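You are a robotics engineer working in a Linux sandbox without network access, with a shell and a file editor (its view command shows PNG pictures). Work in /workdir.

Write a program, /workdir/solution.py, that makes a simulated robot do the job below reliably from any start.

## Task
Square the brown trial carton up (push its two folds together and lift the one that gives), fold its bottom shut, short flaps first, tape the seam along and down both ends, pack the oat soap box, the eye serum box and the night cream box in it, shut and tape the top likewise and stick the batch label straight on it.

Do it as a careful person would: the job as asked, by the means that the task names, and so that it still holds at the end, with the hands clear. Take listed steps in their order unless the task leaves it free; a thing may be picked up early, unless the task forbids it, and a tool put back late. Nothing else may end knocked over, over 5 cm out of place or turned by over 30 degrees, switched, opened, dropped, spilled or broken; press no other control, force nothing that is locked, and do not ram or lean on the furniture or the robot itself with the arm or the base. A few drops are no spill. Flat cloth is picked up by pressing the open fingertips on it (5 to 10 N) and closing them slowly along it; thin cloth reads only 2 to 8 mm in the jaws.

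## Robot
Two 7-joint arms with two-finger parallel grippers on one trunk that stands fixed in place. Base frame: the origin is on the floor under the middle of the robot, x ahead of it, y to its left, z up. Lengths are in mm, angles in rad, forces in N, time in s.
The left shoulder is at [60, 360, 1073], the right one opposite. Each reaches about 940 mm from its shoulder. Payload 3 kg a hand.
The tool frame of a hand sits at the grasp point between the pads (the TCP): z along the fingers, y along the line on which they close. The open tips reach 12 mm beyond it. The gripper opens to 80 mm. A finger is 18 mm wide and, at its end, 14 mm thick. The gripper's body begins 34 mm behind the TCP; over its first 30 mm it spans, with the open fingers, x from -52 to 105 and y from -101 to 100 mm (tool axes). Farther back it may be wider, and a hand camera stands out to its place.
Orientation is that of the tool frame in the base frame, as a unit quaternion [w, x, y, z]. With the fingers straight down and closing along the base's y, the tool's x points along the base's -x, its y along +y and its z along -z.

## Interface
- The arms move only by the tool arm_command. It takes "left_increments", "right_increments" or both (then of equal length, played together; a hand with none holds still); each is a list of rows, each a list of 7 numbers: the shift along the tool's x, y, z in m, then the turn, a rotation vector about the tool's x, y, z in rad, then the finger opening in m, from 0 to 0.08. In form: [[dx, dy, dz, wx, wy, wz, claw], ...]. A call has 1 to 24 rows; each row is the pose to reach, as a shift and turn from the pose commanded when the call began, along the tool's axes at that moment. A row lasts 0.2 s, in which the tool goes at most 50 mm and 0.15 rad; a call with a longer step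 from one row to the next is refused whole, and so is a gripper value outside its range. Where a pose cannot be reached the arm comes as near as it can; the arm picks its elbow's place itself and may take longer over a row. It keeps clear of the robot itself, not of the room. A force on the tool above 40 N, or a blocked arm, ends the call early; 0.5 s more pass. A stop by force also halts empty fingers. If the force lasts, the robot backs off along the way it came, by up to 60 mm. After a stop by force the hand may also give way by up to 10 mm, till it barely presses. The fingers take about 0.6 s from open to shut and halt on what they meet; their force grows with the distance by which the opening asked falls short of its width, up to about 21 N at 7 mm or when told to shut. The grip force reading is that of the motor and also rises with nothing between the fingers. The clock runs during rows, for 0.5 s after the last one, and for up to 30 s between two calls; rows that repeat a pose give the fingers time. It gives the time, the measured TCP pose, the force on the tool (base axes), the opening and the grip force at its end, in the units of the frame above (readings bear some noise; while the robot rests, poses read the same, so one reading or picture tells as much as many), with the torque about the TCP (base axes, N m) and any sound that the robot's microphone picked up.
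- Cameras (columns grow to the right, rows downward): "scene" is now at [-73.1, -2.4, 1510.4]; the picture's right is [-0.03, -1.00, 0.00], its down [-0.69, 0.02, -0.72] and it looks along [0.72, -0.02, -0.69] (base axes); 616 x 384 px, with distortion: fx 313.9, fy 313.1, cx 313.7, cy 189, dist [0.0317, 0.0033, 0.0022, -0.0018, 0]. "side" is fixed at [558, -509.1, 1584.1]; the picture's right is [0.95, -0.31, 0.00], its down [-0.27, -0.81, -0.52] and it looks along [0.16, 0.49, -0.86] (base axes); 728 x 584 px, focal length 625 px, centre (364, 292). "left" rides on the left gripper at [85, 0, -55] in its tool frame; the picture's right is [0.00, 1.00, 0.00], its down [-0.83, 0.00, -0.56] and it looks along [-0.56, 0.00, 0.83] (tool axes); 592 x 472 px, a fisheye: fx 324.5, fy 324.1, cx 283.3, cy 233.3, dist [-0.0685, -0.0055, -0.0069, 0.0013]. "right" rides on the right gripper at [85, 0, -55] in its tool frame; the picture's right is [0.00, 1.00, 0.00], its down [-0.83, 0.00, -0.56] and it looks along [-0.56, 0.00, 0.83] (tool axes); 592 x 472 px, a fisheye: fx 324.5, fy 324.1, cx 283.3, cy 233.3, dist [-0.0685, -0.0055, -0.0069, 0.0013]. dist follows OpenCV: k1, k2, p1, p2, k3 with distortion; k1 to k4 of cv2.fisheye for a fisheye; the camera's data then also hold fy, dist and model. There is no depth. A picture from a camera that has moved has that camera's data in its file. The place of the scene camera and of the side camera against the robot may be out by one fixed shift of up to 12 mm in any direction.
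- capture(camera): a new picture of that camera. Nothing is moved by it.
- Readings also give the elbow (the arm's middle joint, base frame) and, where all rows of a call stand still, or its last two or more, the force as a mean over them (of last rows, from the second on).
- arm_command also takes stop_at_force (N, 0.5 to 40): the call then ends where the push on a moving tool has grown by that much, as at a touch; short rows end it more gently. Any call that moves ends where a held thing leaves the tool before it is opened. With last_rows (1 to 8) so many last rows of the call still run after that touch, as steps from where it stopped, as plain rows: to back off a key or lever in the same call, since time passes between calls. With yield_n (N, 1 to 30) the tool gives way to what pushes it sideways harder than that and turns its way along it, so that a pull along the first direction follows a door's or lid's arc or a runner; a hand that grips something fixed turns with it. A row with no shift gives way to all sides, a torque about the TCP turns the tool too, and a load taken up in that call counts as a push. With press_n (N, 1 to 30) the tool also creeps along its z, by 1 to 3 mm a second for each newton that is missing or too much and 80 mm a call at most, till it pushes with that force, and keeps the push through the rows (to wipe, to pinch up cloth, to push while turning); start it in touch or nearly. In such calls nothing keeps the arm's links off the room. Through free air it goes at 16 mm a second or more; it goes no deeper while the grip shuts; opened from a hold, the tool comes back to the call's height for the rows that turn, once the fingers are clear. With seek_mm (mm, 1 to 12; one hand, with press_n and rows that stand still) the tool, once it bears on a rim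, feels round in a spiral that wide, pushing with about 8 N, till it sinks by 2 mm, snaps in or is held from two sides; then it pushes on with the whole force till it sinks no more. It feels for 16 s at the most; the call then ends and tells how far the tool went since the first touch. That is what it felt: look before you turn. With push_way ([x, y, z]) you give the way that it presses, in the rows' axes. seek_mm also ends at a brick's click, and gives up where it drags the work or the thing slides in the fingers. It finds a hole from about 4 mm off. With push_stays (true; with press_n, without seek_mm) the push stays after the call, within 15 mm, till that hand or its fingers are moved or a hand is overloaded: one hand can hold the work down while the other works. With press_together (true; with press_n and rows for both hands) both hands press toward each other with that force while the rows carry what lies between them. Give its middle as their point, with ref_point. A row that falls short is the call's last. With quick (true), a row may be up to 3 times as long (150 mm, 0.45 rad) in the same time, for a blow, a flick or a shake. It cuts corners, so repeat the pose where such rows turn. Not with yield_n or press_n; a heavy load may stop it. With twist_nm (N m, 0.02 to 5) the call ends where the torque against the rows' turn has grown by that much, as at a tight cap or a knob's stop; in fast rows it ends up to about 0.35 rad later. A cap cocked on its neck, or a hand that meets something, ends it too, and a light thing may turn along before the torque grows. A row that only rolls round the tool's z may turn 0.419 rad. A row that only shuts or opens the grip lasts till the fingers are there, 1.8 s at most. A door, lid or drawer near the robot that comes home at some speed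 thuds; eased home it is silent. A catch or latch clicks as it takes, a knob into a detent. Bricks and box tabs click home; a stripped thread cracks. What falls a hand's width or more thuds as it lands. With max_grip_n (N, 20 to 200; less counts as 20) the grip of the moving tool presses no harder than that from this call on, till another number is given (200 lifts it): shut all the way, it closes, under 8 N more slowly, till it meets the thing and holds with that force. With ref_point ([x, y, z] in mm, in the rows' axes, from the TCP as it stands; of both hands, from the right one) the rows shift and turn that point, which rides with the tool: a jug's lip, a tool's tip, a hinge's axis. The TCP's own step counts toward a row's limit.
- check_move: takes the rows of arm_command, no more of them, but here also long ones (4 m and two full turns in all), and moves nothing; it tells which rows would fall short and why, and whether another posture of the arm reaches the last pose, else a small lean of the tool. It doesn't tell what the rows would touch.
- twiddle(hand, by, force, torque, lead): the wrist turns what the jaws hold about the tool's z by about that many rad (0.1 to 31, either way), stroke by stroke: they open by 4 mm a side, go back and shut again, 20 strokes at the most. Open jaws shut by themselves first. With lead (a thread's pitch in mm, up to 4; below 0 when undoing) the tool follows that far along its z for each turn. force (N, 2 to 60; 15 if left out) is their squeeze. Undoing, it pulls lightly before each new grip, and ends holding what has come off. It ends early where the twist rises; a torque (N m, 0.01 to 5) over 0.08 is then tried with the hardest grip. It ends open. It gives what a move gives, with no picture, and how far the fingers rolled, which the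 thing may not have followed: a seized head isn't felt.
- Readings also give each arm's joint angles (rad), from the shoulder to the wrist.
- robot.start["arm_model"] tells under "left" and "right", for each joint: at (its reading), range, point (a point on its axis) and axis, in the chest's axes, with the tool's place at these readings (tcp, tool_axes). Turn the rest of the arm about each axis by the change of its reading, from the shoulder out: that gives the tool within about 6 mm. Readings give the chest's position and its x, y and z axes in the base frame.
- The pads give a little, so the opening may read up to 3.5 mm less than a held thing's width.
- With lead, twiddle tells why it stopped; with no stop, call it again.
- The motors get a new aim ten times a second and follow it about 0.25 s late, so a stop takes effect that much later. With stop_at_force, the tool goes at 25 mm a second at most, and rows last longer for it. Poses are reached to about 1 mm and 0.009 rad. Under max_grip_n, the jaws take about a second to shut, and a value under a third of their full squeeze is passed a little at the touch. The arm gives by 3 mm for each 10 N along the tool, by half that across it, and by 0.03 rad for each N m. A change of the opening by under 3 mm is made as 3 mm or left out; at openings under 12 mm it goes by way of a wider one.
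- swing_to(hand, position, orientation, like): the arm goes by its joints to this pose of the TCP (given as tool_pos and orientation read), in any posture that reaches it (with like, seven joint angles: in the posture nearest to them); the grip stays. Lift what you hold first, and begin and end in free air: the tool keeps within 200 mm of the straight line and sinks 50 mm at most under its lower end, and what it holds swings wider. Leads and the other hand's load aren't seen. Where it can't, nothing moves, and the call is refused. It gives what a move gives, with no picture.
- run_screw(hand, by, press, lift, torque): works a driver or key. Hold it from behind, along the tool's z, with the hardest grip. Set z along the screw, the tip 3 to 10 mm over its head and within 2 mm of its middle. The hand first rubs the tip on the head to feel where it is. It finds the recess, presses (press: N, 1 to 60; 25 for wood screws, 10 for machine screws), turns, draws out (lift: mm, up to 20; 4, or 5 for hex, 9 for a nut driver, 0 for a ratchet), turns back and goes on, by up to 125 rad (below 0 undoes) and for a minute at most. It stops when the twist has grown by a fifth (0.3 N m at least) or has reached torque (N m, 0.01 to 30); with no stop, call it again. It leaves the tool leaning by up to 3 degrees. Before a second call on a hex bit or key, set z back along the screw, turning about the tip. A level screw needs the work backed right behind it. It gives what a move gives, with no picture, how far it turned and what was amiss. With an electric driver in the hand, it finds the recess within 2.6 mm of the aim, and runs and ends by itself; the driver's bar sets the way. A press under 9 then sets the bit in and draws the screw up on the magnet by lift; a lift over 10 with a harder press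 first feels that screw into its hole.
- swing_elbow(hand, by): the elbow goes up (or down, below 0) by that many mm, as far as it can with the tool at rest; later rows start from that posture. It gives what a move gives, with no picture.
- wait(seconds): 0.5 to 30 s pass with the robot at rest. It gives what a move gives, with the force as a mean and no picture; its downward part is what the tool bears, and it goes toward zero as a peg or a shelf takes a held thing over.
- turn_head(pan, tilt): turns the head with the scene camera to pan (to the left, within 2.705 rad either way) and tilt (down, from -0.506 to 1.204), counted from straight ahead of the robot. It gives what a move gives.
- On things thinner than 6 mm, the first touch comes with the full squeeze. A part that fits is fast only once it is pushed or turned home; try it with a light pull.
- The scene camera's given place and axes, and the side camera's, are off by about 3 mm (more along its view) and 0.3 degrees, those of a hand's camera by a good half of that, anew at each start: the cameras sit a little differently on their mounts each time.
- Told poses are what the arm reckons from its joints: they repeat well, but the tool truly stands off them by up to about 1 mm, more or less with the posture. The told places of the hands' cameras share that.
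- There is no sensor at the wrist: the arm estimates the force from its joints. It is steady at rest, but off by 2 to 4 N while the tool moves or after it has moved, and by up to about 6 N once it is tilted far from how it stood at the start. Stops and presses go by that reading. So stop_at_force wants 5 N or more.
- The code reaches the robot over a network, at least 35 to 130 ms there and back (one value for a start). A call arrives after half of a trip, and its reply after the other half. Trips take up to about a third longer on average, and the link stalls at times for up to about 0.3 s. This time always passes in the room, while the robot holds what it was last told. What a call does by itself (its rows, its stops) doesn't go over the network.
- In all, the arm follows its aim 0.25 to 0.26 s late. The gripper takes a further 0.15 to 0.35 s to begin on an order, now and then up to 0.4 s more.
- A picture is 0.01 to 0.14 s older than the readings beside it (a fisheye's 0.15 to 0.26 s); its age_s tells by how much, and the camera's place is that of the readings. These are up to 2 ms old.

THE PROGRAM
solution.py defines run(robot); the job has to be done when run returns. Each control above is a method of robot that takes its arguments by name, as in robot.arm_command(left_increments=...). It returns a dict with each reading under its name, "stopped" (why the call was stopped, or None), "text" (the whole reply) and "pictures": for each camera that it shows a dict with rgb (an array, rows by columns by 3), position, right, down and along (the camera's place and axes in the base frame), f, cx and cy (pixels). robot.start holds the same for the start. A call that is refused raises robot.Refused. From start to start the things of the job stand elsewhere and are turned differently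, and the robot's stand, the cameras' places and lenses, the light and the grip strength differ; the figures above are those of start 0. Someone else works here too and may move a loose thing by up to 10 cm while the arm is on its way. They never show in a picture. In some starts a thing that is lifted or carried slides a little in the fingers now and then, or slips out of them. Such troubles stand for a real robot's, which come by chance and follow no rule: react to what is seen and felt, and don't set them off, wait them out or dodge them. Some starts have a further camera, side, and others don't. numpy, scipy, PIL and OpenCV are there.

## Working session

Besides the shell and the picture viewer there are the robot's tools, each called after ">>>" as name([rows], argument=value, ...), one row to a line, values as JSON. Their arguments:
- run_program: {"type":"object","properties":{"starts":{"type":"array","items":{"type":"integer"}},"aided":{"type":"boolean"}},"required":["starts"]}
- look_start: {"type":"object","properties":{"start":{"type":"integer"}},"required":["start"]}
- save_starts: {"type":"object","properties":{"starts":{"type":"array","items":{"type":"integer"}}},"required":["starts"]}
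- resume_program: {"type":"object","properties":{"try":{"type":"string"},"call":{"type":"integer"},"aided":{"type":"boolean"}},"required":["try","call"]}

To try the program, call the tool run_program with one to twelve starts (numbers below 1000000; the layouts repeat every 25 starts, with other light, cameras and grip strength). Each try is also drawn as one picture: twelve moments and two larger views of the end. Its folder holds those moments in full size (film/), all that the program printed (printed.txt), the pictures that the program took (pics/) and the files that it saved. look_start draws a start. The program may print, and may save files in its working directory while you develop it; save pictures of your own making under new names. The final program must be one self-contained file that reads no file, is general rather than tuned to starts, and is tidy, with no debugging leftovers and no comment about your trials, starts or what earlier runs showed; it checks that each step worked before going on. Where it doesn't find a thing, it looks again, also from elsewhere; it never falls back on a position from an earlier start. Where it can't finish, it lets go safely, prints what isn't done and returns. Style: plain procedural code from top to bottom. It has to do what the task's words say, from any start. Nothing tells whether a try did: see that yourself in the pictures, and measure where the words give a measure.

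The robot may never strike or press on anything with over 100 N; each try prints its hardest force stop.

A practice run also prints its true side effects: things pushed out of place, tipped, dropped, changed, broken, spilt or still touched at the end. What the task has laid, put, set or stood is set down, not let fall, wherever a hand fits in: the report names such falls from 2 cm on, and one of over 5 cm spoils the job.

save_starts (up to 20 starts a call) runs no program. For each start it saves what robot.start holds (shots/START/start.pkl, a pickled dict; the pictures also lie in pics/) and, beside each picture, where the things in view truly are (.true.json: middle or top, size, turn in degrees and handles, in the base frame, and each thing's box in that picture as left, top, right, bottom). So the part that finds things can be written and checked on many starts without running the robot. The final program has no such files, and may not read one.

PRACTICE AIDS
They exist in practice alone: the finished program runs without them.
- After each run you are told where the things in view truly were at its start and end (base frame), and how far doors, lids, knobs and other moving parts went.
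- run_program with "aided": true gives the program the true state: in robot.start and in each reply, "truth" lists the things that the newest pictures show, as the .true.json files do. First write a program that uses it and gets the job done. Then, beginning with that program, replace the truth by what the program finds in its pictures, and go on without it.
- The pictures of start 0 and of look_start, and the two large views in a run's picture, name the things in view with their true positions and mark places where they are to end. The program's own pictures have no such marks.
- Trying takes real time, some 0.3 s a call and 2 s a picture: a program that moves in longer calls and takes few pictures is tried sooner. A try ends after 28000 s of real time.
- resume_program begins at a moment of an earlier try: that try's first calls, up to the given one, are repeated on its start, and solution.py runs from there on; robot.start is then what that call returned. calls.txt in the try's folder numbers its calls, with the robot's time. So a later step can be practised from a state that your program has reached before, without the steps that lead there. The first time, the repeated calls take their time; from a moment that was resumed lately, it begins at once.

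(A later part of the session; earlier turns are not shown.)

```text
truly, at the start (base frame, mm): brown trial carton middle [765.0, 289.0, 732.0], turned -98.0 degrees; oat soap box middle [745.0, -103.0, 745.0], turned 95.0 degrees; brown trial carton inside top [721.0, 295.0, 808.0], turned -98.0 degrees; eye serum box middle [662.0, -113.0, 747.0], turned -67.0 degrees; night cream box middle [671.0, -236.0, 750.0], turned 131.0 degrees; batch label middle [747.0, 501.0, 805.0], turned -80.0 degrees; brown trial carton front bottom flap middle [677.0, 301.0, 732.0], turned to 0.0 degrees (shut 90.0, open 0.0); brown trial carton left bottom flap middle [686.0, 335.0, 738.0], turned to 0.0 degrees (shut 90.0, open 0.0); brown trial carton back bottom flap middle [656.0, 153.0, 741.0], turned to 0.0 degrees (shut 90.0, open 0.0); brown trial carton right bottom flap middle [655.0, 117.0, 734.0], turned to -0.0 degrees (shut 90.0, open 0.0); brown trial carton left wall middle [770.0, 323.0, 738.0], turned to 2.0 degrees (shut 90.0, open 0.0); brown trial carton back wall middle [744.0, 140.0, 741.0], turned to 178.0 degrees (shut 90.0, open 0.0); label feeder middle [772.0, 505.0, 767.0], turned -80.0 degrees
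truly, at the end (base frame, mm): brown trial carton middle [784.0, 39.0, 782.0], turned -91.0 degrees; oat soap box middle [674.0, 40.0, 748.0], turned -180.0 degrees; brown trial carton inside top [708.0, 40.0, 738.0], turned -91.0 degrees; eye serum box middle [685.0, 39.0, 786.0], turned -180.0 degrees; night cream box middle [750.0, 40.0, 754.0], turned 90.0 degrees; batch label middle [677.0, 46.0, 835.0], turned 180.0 degrees; label feeder middle [772.0, 505.0, 767.0], turned -80.0 degrees; brown trial carton left top flap middle [709.0, 113.0, 829.0], turned to 89.9 degrees (shut 90.0, open 0.0); brown trial carton left wall middle [709.0, 151.0, 782.0], turned to 89.4 degrees (shut 90.0, open 0.0)
truly, parts that move: brown trial carton front bottom flap turns from 90 (shut) to 0 (open) degrees: 0 at the start, -75.6 to 90.3 on the way, 90 at the end; brown trial carton left bottom flap turns from 90 (shut) to 0 (open) degrees: 0 at the start, 0 to 151.2 on the way, 89.7 at the end; brown trial carton back bottom flap turns from 90 (shut) to 0 (open) degrees: 0 at the start, -75.1 to 90.3 on the way, 90 at the end; brown trial carton right bottom flap turns from 90 (shut) to 0 (open) degrees: -0 at the start, -0 to 151.6 on the way, 89.7 at the end; brown trial carton left wall turns from 90 (shut) to 0 (open) degrees: 2 at the start, 2 to 135 on the way, 89.4 at the end; brown trial carton back wall turns from 90 (shut) to 0 (open) degrees: 178 at the start, 45 to 178 on the way, 90.6 at the end; brown trial carton back top flap turns from 90 (shut) to 0 (open) degrees: 0 at the start, -74.4 to 90.3 on the way, 90.2 at the end; brown trial carton front top flap turns from 90 (shut) to 0 (open) degrees: 0 at the start, -74.9 to 90.3 on the way, 90.2 at the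 end
The carton is packed, taped and labelled.
END @673 t=1485.5 real=1695

start 122: the program ran to its end; ended at 1492 s after 667 calls; force stops 0; side effects: none; picture: runs/083_start122/film.png
truly, at the start (base frame, mm): oat soap box middle [689.0, -330.0, 745.0], turned -150.0 degrees; brown trial carton inside top [671.0, 132.0, 808.0], turned -94.0 degrees; eye serum box middle [912.0, -115.0, 747.0], turned -17.0 degrees; night cream box middle [750.0, -194.0, 750.0], turned -76.0 degrees; batch label middle [759.0, 347.0, 805.0], turned -81.0 degrees; brown trial carton left bottom flap middle [633.0, 170.0, 738.0], turned to 0.0 degrees (shut 90.0, open 0.0); brown trial carton left wall middle [718.0, 164.0, 738.0], turned to 2.0 degrees (shut 90.0, open 0.0); label feeder middle [785.0, 351.0, 767.0], turned -81.0 degrees; brown trial carton front bottom flap middle [627.0, 135.0, 732.0], turned to 0.0 degrees (shut 90.0, open 0.0); brown trial carton left top flap middle [803.0, 158.0, 738.0], turned to 0.0 degrees (shut 90.0, open 0.0); brown trial carton front top flap middle [804.0, 123.0, 732.0], turned to 0.0 degrees (shut 90.0, open 0.0); brown trial carton right bottom flap middle [618.0, -50.0, 734.0], turned to -0.0 degrees (shut 90.0, open 0.0); brown trial carton right wall middle [702.0, -56.0, 734.0], turned to 2.0 degrees (shut 90.0, open 0.0); brown trial carton back bottom flap middle [616.0, -14.0, 741.0], turned to 0.0 degrees (shut 90.0, open 0.0); brown trial carton back wall middle [705.0, -21.0, 741.0], turned to 178.0 degrees (shut 90.0, open 0.0); brown trial carton right top flap middle [787.0, -62.0, 734.0], turned to -0.0 degrees (shut 90.0, open 0.0)
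truly, at the end (base frame, mm): brown trial carton middle [784.0, 0.0, 782.0], turned -91.0 degrees; oat soap box middle [673.0, 0.0, 748.0], turned 0.0 degrees; brown trial carton inside top [707.0, 2.0, 738.0], turned -91.0 degrees; eye serum box middle [683.0, 0.0, 786.0], turned 180.0 degrees; night cream box middle [752.0, 0.0, 753.0], turned 180.0 degrees; batch label middle [675.0, 4.0, 835.0], turned 180.0 degrees; label feeder middle [784.0, 351.0, 767.0], turned -81.0 degrees
truly, parts that move: brown trial carton left bottom flap turns from 90 (shut) to 0 (open) degrees: 0 at the start, 0 to 150.4 on the way, 89.7 at the end; brown trial carton left wall turns from 90 (shut) to 0 (open) degrees: 2 at the start, 2 to 135 on the way, 89 at the end; brown trial carton front bottom flap turns from 90 (shut) to 0 (open) degrees: 0 at the start, -76.3 to 90.3 on the way, 90 at the end; brown trial carton left top flap turns from 90 (shut) to 0 (open) degrees: 0 at the start, 0 to 150 on the way, 89.9 at the end; brown trial carton front top flap turns from 90 (shut) to 0 (open) degrees: 0 at the start, -74.1 to 90.3 on the way, 90.2 at the end; brown trial carton right bottom flap turns from 90 (shut) to 0 (open) degrees: -0 at the start, -0 to 153.5 on the way, 89.7 at the end; brown trial carton right wall turns from 90 (shut) to 0 (open) degrees: 2 at the start, 2 to 135 on the way, 89 at the end; brown trial carton back bottom flap turns from 90 (shut) to 0 (open) degrees: 0 at the start, -74.9 to 90.3 on the way, 90 at the end
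The carton is packed, taped and labelled.
END @667 t=1492.3 real=1645
```

```bash
cd /workdir; ./brief 083 200 | head -200
```

```text
== 083_start0
[6 @191 t=440]    ** 246 heard: snap
   ** 272 heard: snap
    TROUBLE tape_shut tape is missing on the seam or on an end 301
   ** 349 heard: snap
   ** 375 heard: snap
    TROUBLE tape_shut tape is missing on the seam or on an end 404
   ** 452 heard: snap
   ** 478 heard: snap
    TROUBLE tape_shut tape is missing on the seam or on an end 507
Stopped: tape is missing on the seam or on an end. Not done: tape the bottom, slide the carton clear, turn it upright, open out its top, pack the oat soap box, pack the night cream box, pack the eye s
END @514 t=1041.7 real=1219
== 083_start101
[6 @186 t=445]    ** 239 heard: snap
    TROUBLE tape_shut the tape was not cut 271
   ** 272 heard: snap
   ** 323 heard: snap
    TROUBLE tape_shut the tape was not cut 355
   ** 356 heard: snap
   ** 407 heard: snap
    TROUBLE tape_shut tape is missing on the seam or on an end 467
Stopped: tape is missing on the seam or on an end. Not done: tape the bottom, slide the carton clear, turn it upright, open out its top, pack the oat soap box, pack the night cream box, pack the eye s
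END @474 t=992.3 real=1209
== 083_start102
[6 @179 t=432]    ** 232 heard: snap
   ** 253 heard: snap
[14 @467 t=1096]    ** 507 heard: snap
   ** 532 heard: snap
[16 @581 t=1344]     label in hand 69 1.2118856049700972 -0.2342102058214592
[17 @622 t=1435]     label 2.9065854988092172 32.30326407299429 -0.120966868925791
[19 @664 t=1497] The carton is packed, taped and labelled.
END @668 t=1506.6 real=1716
== 083_start104
[2 @67 t=111]    !! 97 stopped in row 7 (right hand): the force on the tool passed its limit at 40 N (the readings are from after the stop); the commanded pose is now the me
    TROUBLE square_carton a move was stopped (stopped in row 7 (right hand): the force on the tool passed its limit at 40 N (the readings are from after the stop); the commanded pose is now the measur
   ** 99 heard: thud
    TROUBLE square_carton the carton does not stay square 137
   !! 155 ['left hand out of reach, approached as far as the arm can: row 3 (row 3: joint 2, 5 at its end (1 is at the shoulder); short by 5.0 mm and 0.017 rad)']
    TROUBLE square_carton a move was stopped (out of reach) 155
Stopped: a move was stopped (out of reach). Not done: square the carton, turn it bottom up, open out its bottom, fold the bottom shut, tape the bottom, slide the carton clear, turn it upright, open ou
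END @163 t=334.5 real=361
== 083_start105
[1 @5 t=6]     TROUBLE park_boxes the boxes could not be set aside 63
    TROUBLE park_boxes the boxes could not be set aside 128
   !! 164 stopped in row 4 (right hand): the held thing left the tool; the commanded pose is now the measured one
    TROUBLE park_boxes the boxes could not be set aside 191
Stopped: the boxes could not be set aside. Not done: set the boxes aside, square the carton, turn it bottom up, open out its bottom, fold the bottom shut, tape the bottom, slide the carton clear, turn
END @198 t=260.8 real=304
== 083_start106
[6 @179 t=414]    ** 232 heard: snap
    TROUBLE tape_shut the tape was not cut 264
   ** 265 heard: snap
   ** 317 heard: snap
   ** 342 heard: snap
[7 @371 t=774]     TROUBLE place_in_the_open it found no way there; nothing moved 378
[14 @570 t=1262]    ** 638 heard: snap
[16 @683 t=1504]     label in hand 69 -1.0486656985670484 2.996455973693825
[17 @724 t=1593]     label 2.151414565912855 31.92879776825396 -0.04529293445557414
[19 @766 t=1652] The carton is packed, taped and labelled.
END @770 t=1661.0 real=1919
== 083_start113
[6 @186 t=437]    ** 239 heard: snap
   ** 260 heard: snap
[14 @474 t=1082]    ** 513 heard: snap
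[16 @586 t=1326]     label in hand 68 0.10662159892615157 1.3709394205443373
[17 @627 t=1416]     label 6.868196348910565 31.310007801388867 -0.01537992443610392
[19 @669 t=1476] The carton is packed, taped and labelled.
END @673 t=1485.5 real=1695
== 083_start12
[6 @179 t=419]    ** 238 heard: snap
   ** 261 heard: snap
[14 @474 t=1075]    ** 512 heard: snap
   ** 535 heard: snap
[16 @585 t=1314]     label in hand 69 0.48355903624237107 1.8583120204603578
[17 @626 t=1402]     label 5.332710828492793 32.02839759224568 0.3437454098333319
[19 @668 t=1461] The carton is packed, taped and labelled.
END @672 t=1470.2 real=1678
== 083_start122
[6 @181 t=433]    ** 234 heard: snap
   ** 257 heard: snap
[14 @471 t=1094]    ** 509 heard: snap
   ** 531 heard: snap
[16 @580 t=1334]     label in hand 69 0.23341045214687248 4.705748386311046
[17 @621 t=1424]     label 3.2067896869663586 31.625785069027874 -0.2766127688344113
[19 @663 t=1483] The carton is packed, taped and labelled.
END @667 t=1492.3 real=1645
== 083_start14
[6 @178 t=421]    ** 231 heard: snap
   ** 256 heard: snap
[12 @435 t=987]    ** 450 heard: thud
   !! 450 stopped in row 7 (right hand): the held thing left the tool; the commanded pose is now the measured one
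    TROUBLE pack a move was stopped (stopped in row 7 (right hand): the held thing left the tool; the commanded pose is now the measured one) 450
[14 @525 t=1190]    ** 593 heard: snap
[16 @638 t=1439]     label in hand 69 1.2592797791011284e-15 2.9999999999999987
[17 @679 t=1529]     label 1.71169073732878 30.464642537777824 0.17046847982123836
[19 @721 t=1591] The carton is packed, taped and labelled.
END @725 t=1600.4 real=1730
== 083_start21
[6 @188 t=442]    ** 242 heard: snap
   ** 268 heard: snap
[14 @482 t=1122]    ** 521 heard: snap
[16 @591 t=1365]     label in hand 69 0.4532070718664924 1.6644014127390092
[17 @632 t=1457]     label 3.244325436799625 33.91706688221615 0.6062817625206094
[19 @674 t=1520] The carton is packed, taped and labelled.
END @678 t=1529.1 real=1707
== 083_start9
[1 @5 t=6]     TROUBLE park_boxes the boxes could not be set aside 63
    TROUBLE park_boxes the boxes could not be set aside 128
    TROUBLE park_boxes the boxes could not be set aside 193
Stopped: the boxes could not be set aside. Not done: set the boxes aside, square the carton, turn it bottom up, open out its bottom, fold the bottom shut, tape the bottom, slide the carton clear, turn
END @200 t=275.8 real=328
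```

```bash
cd /workdir/src; wc -l *.py; cat a_motion.py
```

```text
  293 a_motion.py
   52 arms.py
  328 b_vision.py
  154 c_boxes.py
  401 d_erect.py
  276 e_tape.py
    9 ed.py
   59 f_pack.py
  113 g_label.py
   15 lint.py
   21 mk.py
   33 off.py
   98 overlay.py
   86 z_run.py
 1938 total
"""Erects, tapes, packs, shuts and labels a carton with two arms.

Lengths are in mm and angles in degrees, in the base frame. A pose is (position, rotation matrix).
A step that cannot be finished raises RuntimeError; run() then lets go and says what is left.
"""
import itertools
import re

import cv2
import numpy as np
from scipy.spatial.transform import Rotation

HANDS = ("left", "right")
X, Y, UP = np.eye(3)
TABLE = 730.0
TIP = 12.6                        # from the TCP to the ends of the fingers
LENGTH, WIDTH = 223.0, 153.0      # the carton, from the middle of a wall to that of the opposite one
WALL, FLAP, CARD = 101.0, 75.0, 3.0
END = (LENGTH + CARD) / 2         # from its middle to the outside of an end wall
FLAT = 372.0                      # the flat carton, from fold to fold
FEEDER_TOP = TABLE + 75
ROLLER = np.array([-191.5, -32.5, -15.4])      # the tape gun's roller, from the hand that holds it, in the gun's axes
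COCKED = 7.5                      # that hand's lean on the handle, whose end so rests against it under the gun's weight
SAG = 1.5                         # how far the gun's weight turns that hand when the gun is level
LEG = 46.0                        # how far the tape runs down each end wall
LABEL_OUT = 33.0                  # from the seam to the middle of the label
BOXES = {"oat soap box": ("orange", (80.0, 52.0, 30.0)),
         "eye serum box": ("teal", (100.0, 34.0, 34.0)),
         "night cream box": ("purple", (52.0, 52.0, 40.0))}
# How a box is packed: its side of the seam, how far from the seam its middle and the TCP go, the tilt of the hand
# and the height at which its foot is let go.
STOWED = {"oat soap box": (1, 32.0, 24.0, -30.0, TABLE + 4),
          "night cream box": (-1, 45.0, 28.0, -27.0, TABLE + 9),
          "eye serum box": (1, 20.0, 20.0, -30.0, TABLE + 43)}
PARKED = {"oat soap box": 65.0, "night cream box": 155.0, "eye serum box": 255.0}      # from the table's front edge
SLANT = 39.0                           # the azimuth of the seam while the flaps are folded and taped
BOTTOM_UP, UPRIGHT = 907.5, 834.0      # the height of the long flaps' hinges as the carton stands
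OPEN, SPREAD, FOLDED, SHUT = (0, 0), (-41, 0), (44, 90), (90, 90)      # how far the long and short flaps are bent in
ELBOW_OUT = [-1.9, 0.83, 1.97, 2.27, -0.77, 1.36, 0.45]      # joint angles of an arm at rest
ELBOW_UP = [-0.15, -0.24, 0.0, 2.32, 0.0, 1.07, -0.15]

S = {}                            # the robot, its last reply, the poses and openings last asked, what is known


# ---------------------------------------------------------------- geometry

def vec(*numbers):
    return np.array(numbers, float)


def unit(v):
    return np.asarray(v, float) / np.linalg.norm(v)


def sin(degrees):
    return np.sin(np.radians(degrees))


def cos(degrees):
    return np.cos(np.radians(degrees))


def wrap(degrees, period=360.0):
    return (degrees + period / 2) % period - period / 2


def heading(degrees):
    return vec(cos(degrees), sin(degrees), 0)


def azimuth(v):
    return np.degrees(np.arctan2(v[1], v[0]))


def level(p, z):
    return vec(p[0], p[1], z)


def turned(axis, degrees):
    return Rotation.from_rotvec(unit(axis) * np.radians(degrees)).as_matrix()


def axes(z, x):
    """Tool orientation with the fingers along z and the camera on the side of x."""
    z = unit(z)
    x = unit(x - z * np.dot(x, z))
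    return np.column_stack([x, np.cross(z, x), z])


def facing(way, tilt=0.0):
    """Fingers down and the camera toward the azimuth way; the wrist leans that way by tilt."""
    return axes(-UP * cos(tilt) - heading(way) * sin(tilt), heading(way))


def by_tip(p, r):
    """The pose that has the ends of the fingers at p."""
    return p - TIP * r[:, 2], r


def shoulder(hand):
    return S["chest"] + vec(60, 360 if hand == "left" else -360, 0)


def in_reach(hand, pose):
    back = shoulder(hand) - (pose[0] - 207 * pose[1][:, 2])
    along = back @ pose[1][:, 2]
    return np.hypot(along, np.sqrt(back @ back - along ** 2) - 88) < 703


def roll_of(hand, pose):
    """How far the wrist is rolled from the middle of its range."""
    lean = Rotation.align_vectors([-UP], [pose[1][:, 2]])[0].as_matrix()
    middle = azimuth(pose[0] - shoulder(hand)) + (135 if hand == "left" else 225)
    return wrap(azimuth(lean @ pose[1][:, 0]) - middle), middle, Rotation.from_matrix(lean.T).as_rotvec()


def can_take(hand, pose):
    return in_reach(hand, pose) and abs(roll_of(hand, pose)[0]) < 155


def drawn_back(pose, by):
    return pose[0] - by * pose[1][:, 2], pose[1]


def drawn_in(hand, pose):
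    """The pose itself, or the first one toward the shoulder, at the same height, that the arm reaches."""
    while not in_reach(hand, pose):
        pose = pose[0] + 5 * unit((shoulder(hand) - pose[0]) * [1, 1, 0]), pose[1]
    return pose


def lattice(x0, x1, y0, y1, z0, z1):
    lines = [np.linspace(a, b, 2 + int(abs(b - a) / 14)) for a, b in ((x0, x1), (y0, y1), (z0, z1))]
    return np.stack(np.meshgrid(*lines), -1).reshape(-1, 3)


def hand_points(pose, opening):
    """Points that fill a hand: its body, the block behind it, the camera, the flange and the fingers."""
    parts = [(-20, 20, -101, 101, -105, -34), (-53, -30, -16, 16, -82, -44), (76, 111, -13, 13, -80, -48),
             (-44, 44, -44, 44, -150, -110)]
    for side in (-1, 1):
        parts += [(-9, 9, side * opening / 2, side * (opening / 2 + 14), -8, TIP),
                  (-9, 9, side * opening / 2, side * (opening / 2 + 27), -34, -15)]
    return pose[0] + np.vstack([lattice(*part) for part in parts]) @ pose[1].T


def room(points, blocks):
    """How far points stay from upright blocks, each given as (middle of its foot, azimuth, size)."""
    return min([(np.abs((points - p - UP * size[2] / 2) @ turned(UP, yaw)) - vec(*size) / 2).max(1).min()
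                for p, yaw, size in blocks], default=np.inf)


# ---------------------------------------------------------------- moving

def measured(hand):
    w, x, y, z = S["last"][hand + "_orientation"]
    return vec(*S["last"][hand + "_tool_pos"]), Rotation.from_quat([x, y, z, w]).as_matrix()


def force(hand):
    return vec(*S["last"][hand + "_wrist_force"])


def gap(hand):
    return S["last"][hand + "_finger_gap"]


def need(good, trouble):
    if not good:
        raise RuntimeError(trouble)


def blend(a, b, t):
    turn = Rotation.from_matrix(a[1].T @ b[1]).as_rotvec()
    return a[0] + (b[0] - a[0]) * t, a[1] @ Rotation.from_rotvec(turn * t).as_matrix()


def rows_for(paths, step, turn):
    """Cuts each hand's list of poses into the same number of short steps."""
    dense = {hand: [] for hand in paths}
    at = {hand: S["aim"][hand] for hand in paths}
    for k in range(max(map(len, paths.values()))):
        goal = {hand: path[min(k, len(path) - 1)] for hand, path in paths.items()}
        count = max(max(np.linalg.norm(goal[hand][0] - at[hand][0]) / step,
                        Rotation.from_matrix(at[hand][1].T @ goal[hand][1]).magnitude() / turn) for hand in paths)
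        count = max(1, int(np.ceil(count - 1e-6)))
        for hand in paths:
            dense[hand] += [blend(at[hand], goal[hand], (i + 1) / count) for i in range(count)]
        at = goal
    return dense


def attempt(paths, step=40.0, turn=0.13, claw=None, **options):
    """Moves hands through lists of poses, in step with each other. Returns why they stopped early, or None."""
    if claw is not None:
        S["claw"].update({hand: float(np.clip(claw, 0, 80)) for hand in paths})
    dense = rows_for(paths, step, turn)
    for first in range(0, len(next(iter(dense.values()))), 24):
        part = {hand: [S["aim"][hand]] + poses[first:first + 24] for hand, poses in dense.items()}
        rows = {hand + "_increments": [
            [*map(float, poses[0][1].T @ (p - poses[0][0]) / 1000),
             *map(float, Rotation.from_matrix(poses[0][1].T @ r).as_rotvec()), S["claw"][hand] / 1000]
            for p, r in poses[1:]] for hand, poses in part.items()}
        S["last"] = S["robot"].arm_command(**rows, **options)
        S["sounds"] += re.findall(r"\w+", " ".join(re.findall(r"heard:(.*)", S["last"]["text"])))
        why = S["last"]["stopped"] or ("out of reach" if "out of reach" in S["last"]["text"] else None)
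        for hand, poses in part.items():
            if why and "lies on the row's line" in why:
                row = int(re.search(r"row (\d+)", why).group(1))
                near = poses[max(0, row - 3):row + 1]
                fine = [blend(a, b, t) for a, b in zip(near, near[1:]) for t in np.linspace(0, 1, 41)]
                S["aim"][hand] = min(fine, key=lambda pose: np.linalg.norm(pose[0] - measured(hand)[0]))
            else:
                S["aim"][hand] = measured(hand) if why or "press_n" in options else poses[-1]
        if why:
            for hand in HANDS:
                if hand not in paths and "force" in why:
                    S["aim"][hand] = measured(hand)
            return why
    return None


def follow(paths, **options):
    why = attempt(paths, **options)
    need(why is None, f"a move was stopped ({why})")


def move(hand, p=None, r=None, **options):
    aim = S["aim"][hand]
    follow({hand: [(aim[0] if p is None else p, aim[1] if r is None else r)]}, **options)


def shift(hand, by, **options):
    move(hand, S["aim"][hand][0] + by, **options)


def both(pairs, **options):
    """Moves the two hands through a list of (left pose, right pose)."""
    follow({"left": [pair[0] for pair in pairs], "right": [pair[1] for pair in pairs]}, **options)


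def feel(hand, p, newtons=6.0):
    """Moves slowly toward p. Tells whether the hand met something on the way."""
    why = attempt({hand: [(p, S["aim"][hand][1])]}, step=5, stop_at_force=newtons)
    need(why is None or "force" in why, f"a move was stopped ({why})")
    return why is not None


def pause(seconds):
    S["last"] = S["robot"].wait(seconds=seconds)


def route(hand, pose, height):
    """Poses that lead up to a height, across and down to a pose, rolling the wrist the way that it can go."""
    start = S["aim"][hand]
    ends = [(level(p, max(p[2], height)), r) for p, r in (start, pose)]
    (roll0, middle0, lean0), (roll1, middle1, lean1) = roll_of(hand, ends[0]), roll_of(hand, ends[1])
    way0, way1 = middle0 + roll0, middle1 + roll1
    across = [(ends[0][0] + (ends[1][0] - ends[0][0]) * t,
               Rotation.from_rotvec(lean0 + (lean1 - lean0) * t).as_matrix() @ facing(way0 + (way1 - way0) * t))
              for t in (0.25, 0.5, 0.75)]
    return [*[drawn_in(hand, stop) for stop in (ends[0], *across, ends[1])], pose]


def swing(hand, pose, posture=ELBOW_UP):
    """Takes a hand to a pose by the joints of its arm, which comes to a posture."""
    x, y, z, w = map(float, Rotation.from_matrix(pose[1]).as_quat())
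    S["last"] = S["robot"].swing_to(hand=hand, position=pose[0].tolist(), orientation=[w, x, y, z], like=posture)
    S["aim"][hand] = pose


def travel(hand, pose, height, **options):
    """Follows the route to a pose; where a joint comes to its end on the way, the arm swings over from high up."""
    why = attempt({hand: route(hand, pose, height)}, **options)
    if why == "out of reach":
        start, end = [drawn_in(hand, (level(p, max(p[2], 1080)), r)) for p, r in (S["aim"][hand], pose)]
        attempt({hand: [start]}, **options)
        swing(hand, end)
        why = attempt({hand: [pose]}, **options)
    need(why is None, f"a move was stopped ({why})")


def travel_both(pair, height, **options):
    follow({hand: route(hand, pose, height) for hand, pose in zip(HANDS, pair)}, **options)


def rest(*hands, posture=ELBOW_UP):
    """Takes hands out of the way and brings their arms back to the same posture each time."""
    poses = {hand: (vec(520, 430 if hand == "left" else -430, 1080), facing(180)) for hand in hands}
    why = attempt({hand: route(hand, pose, 1050) for hand, pose in poses.items()})
    need(why in (None, "out of reach"), f"a move was stopped ({why})")
    for hand, pose in poses.items():
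        swing(hand, pose, posture)
```

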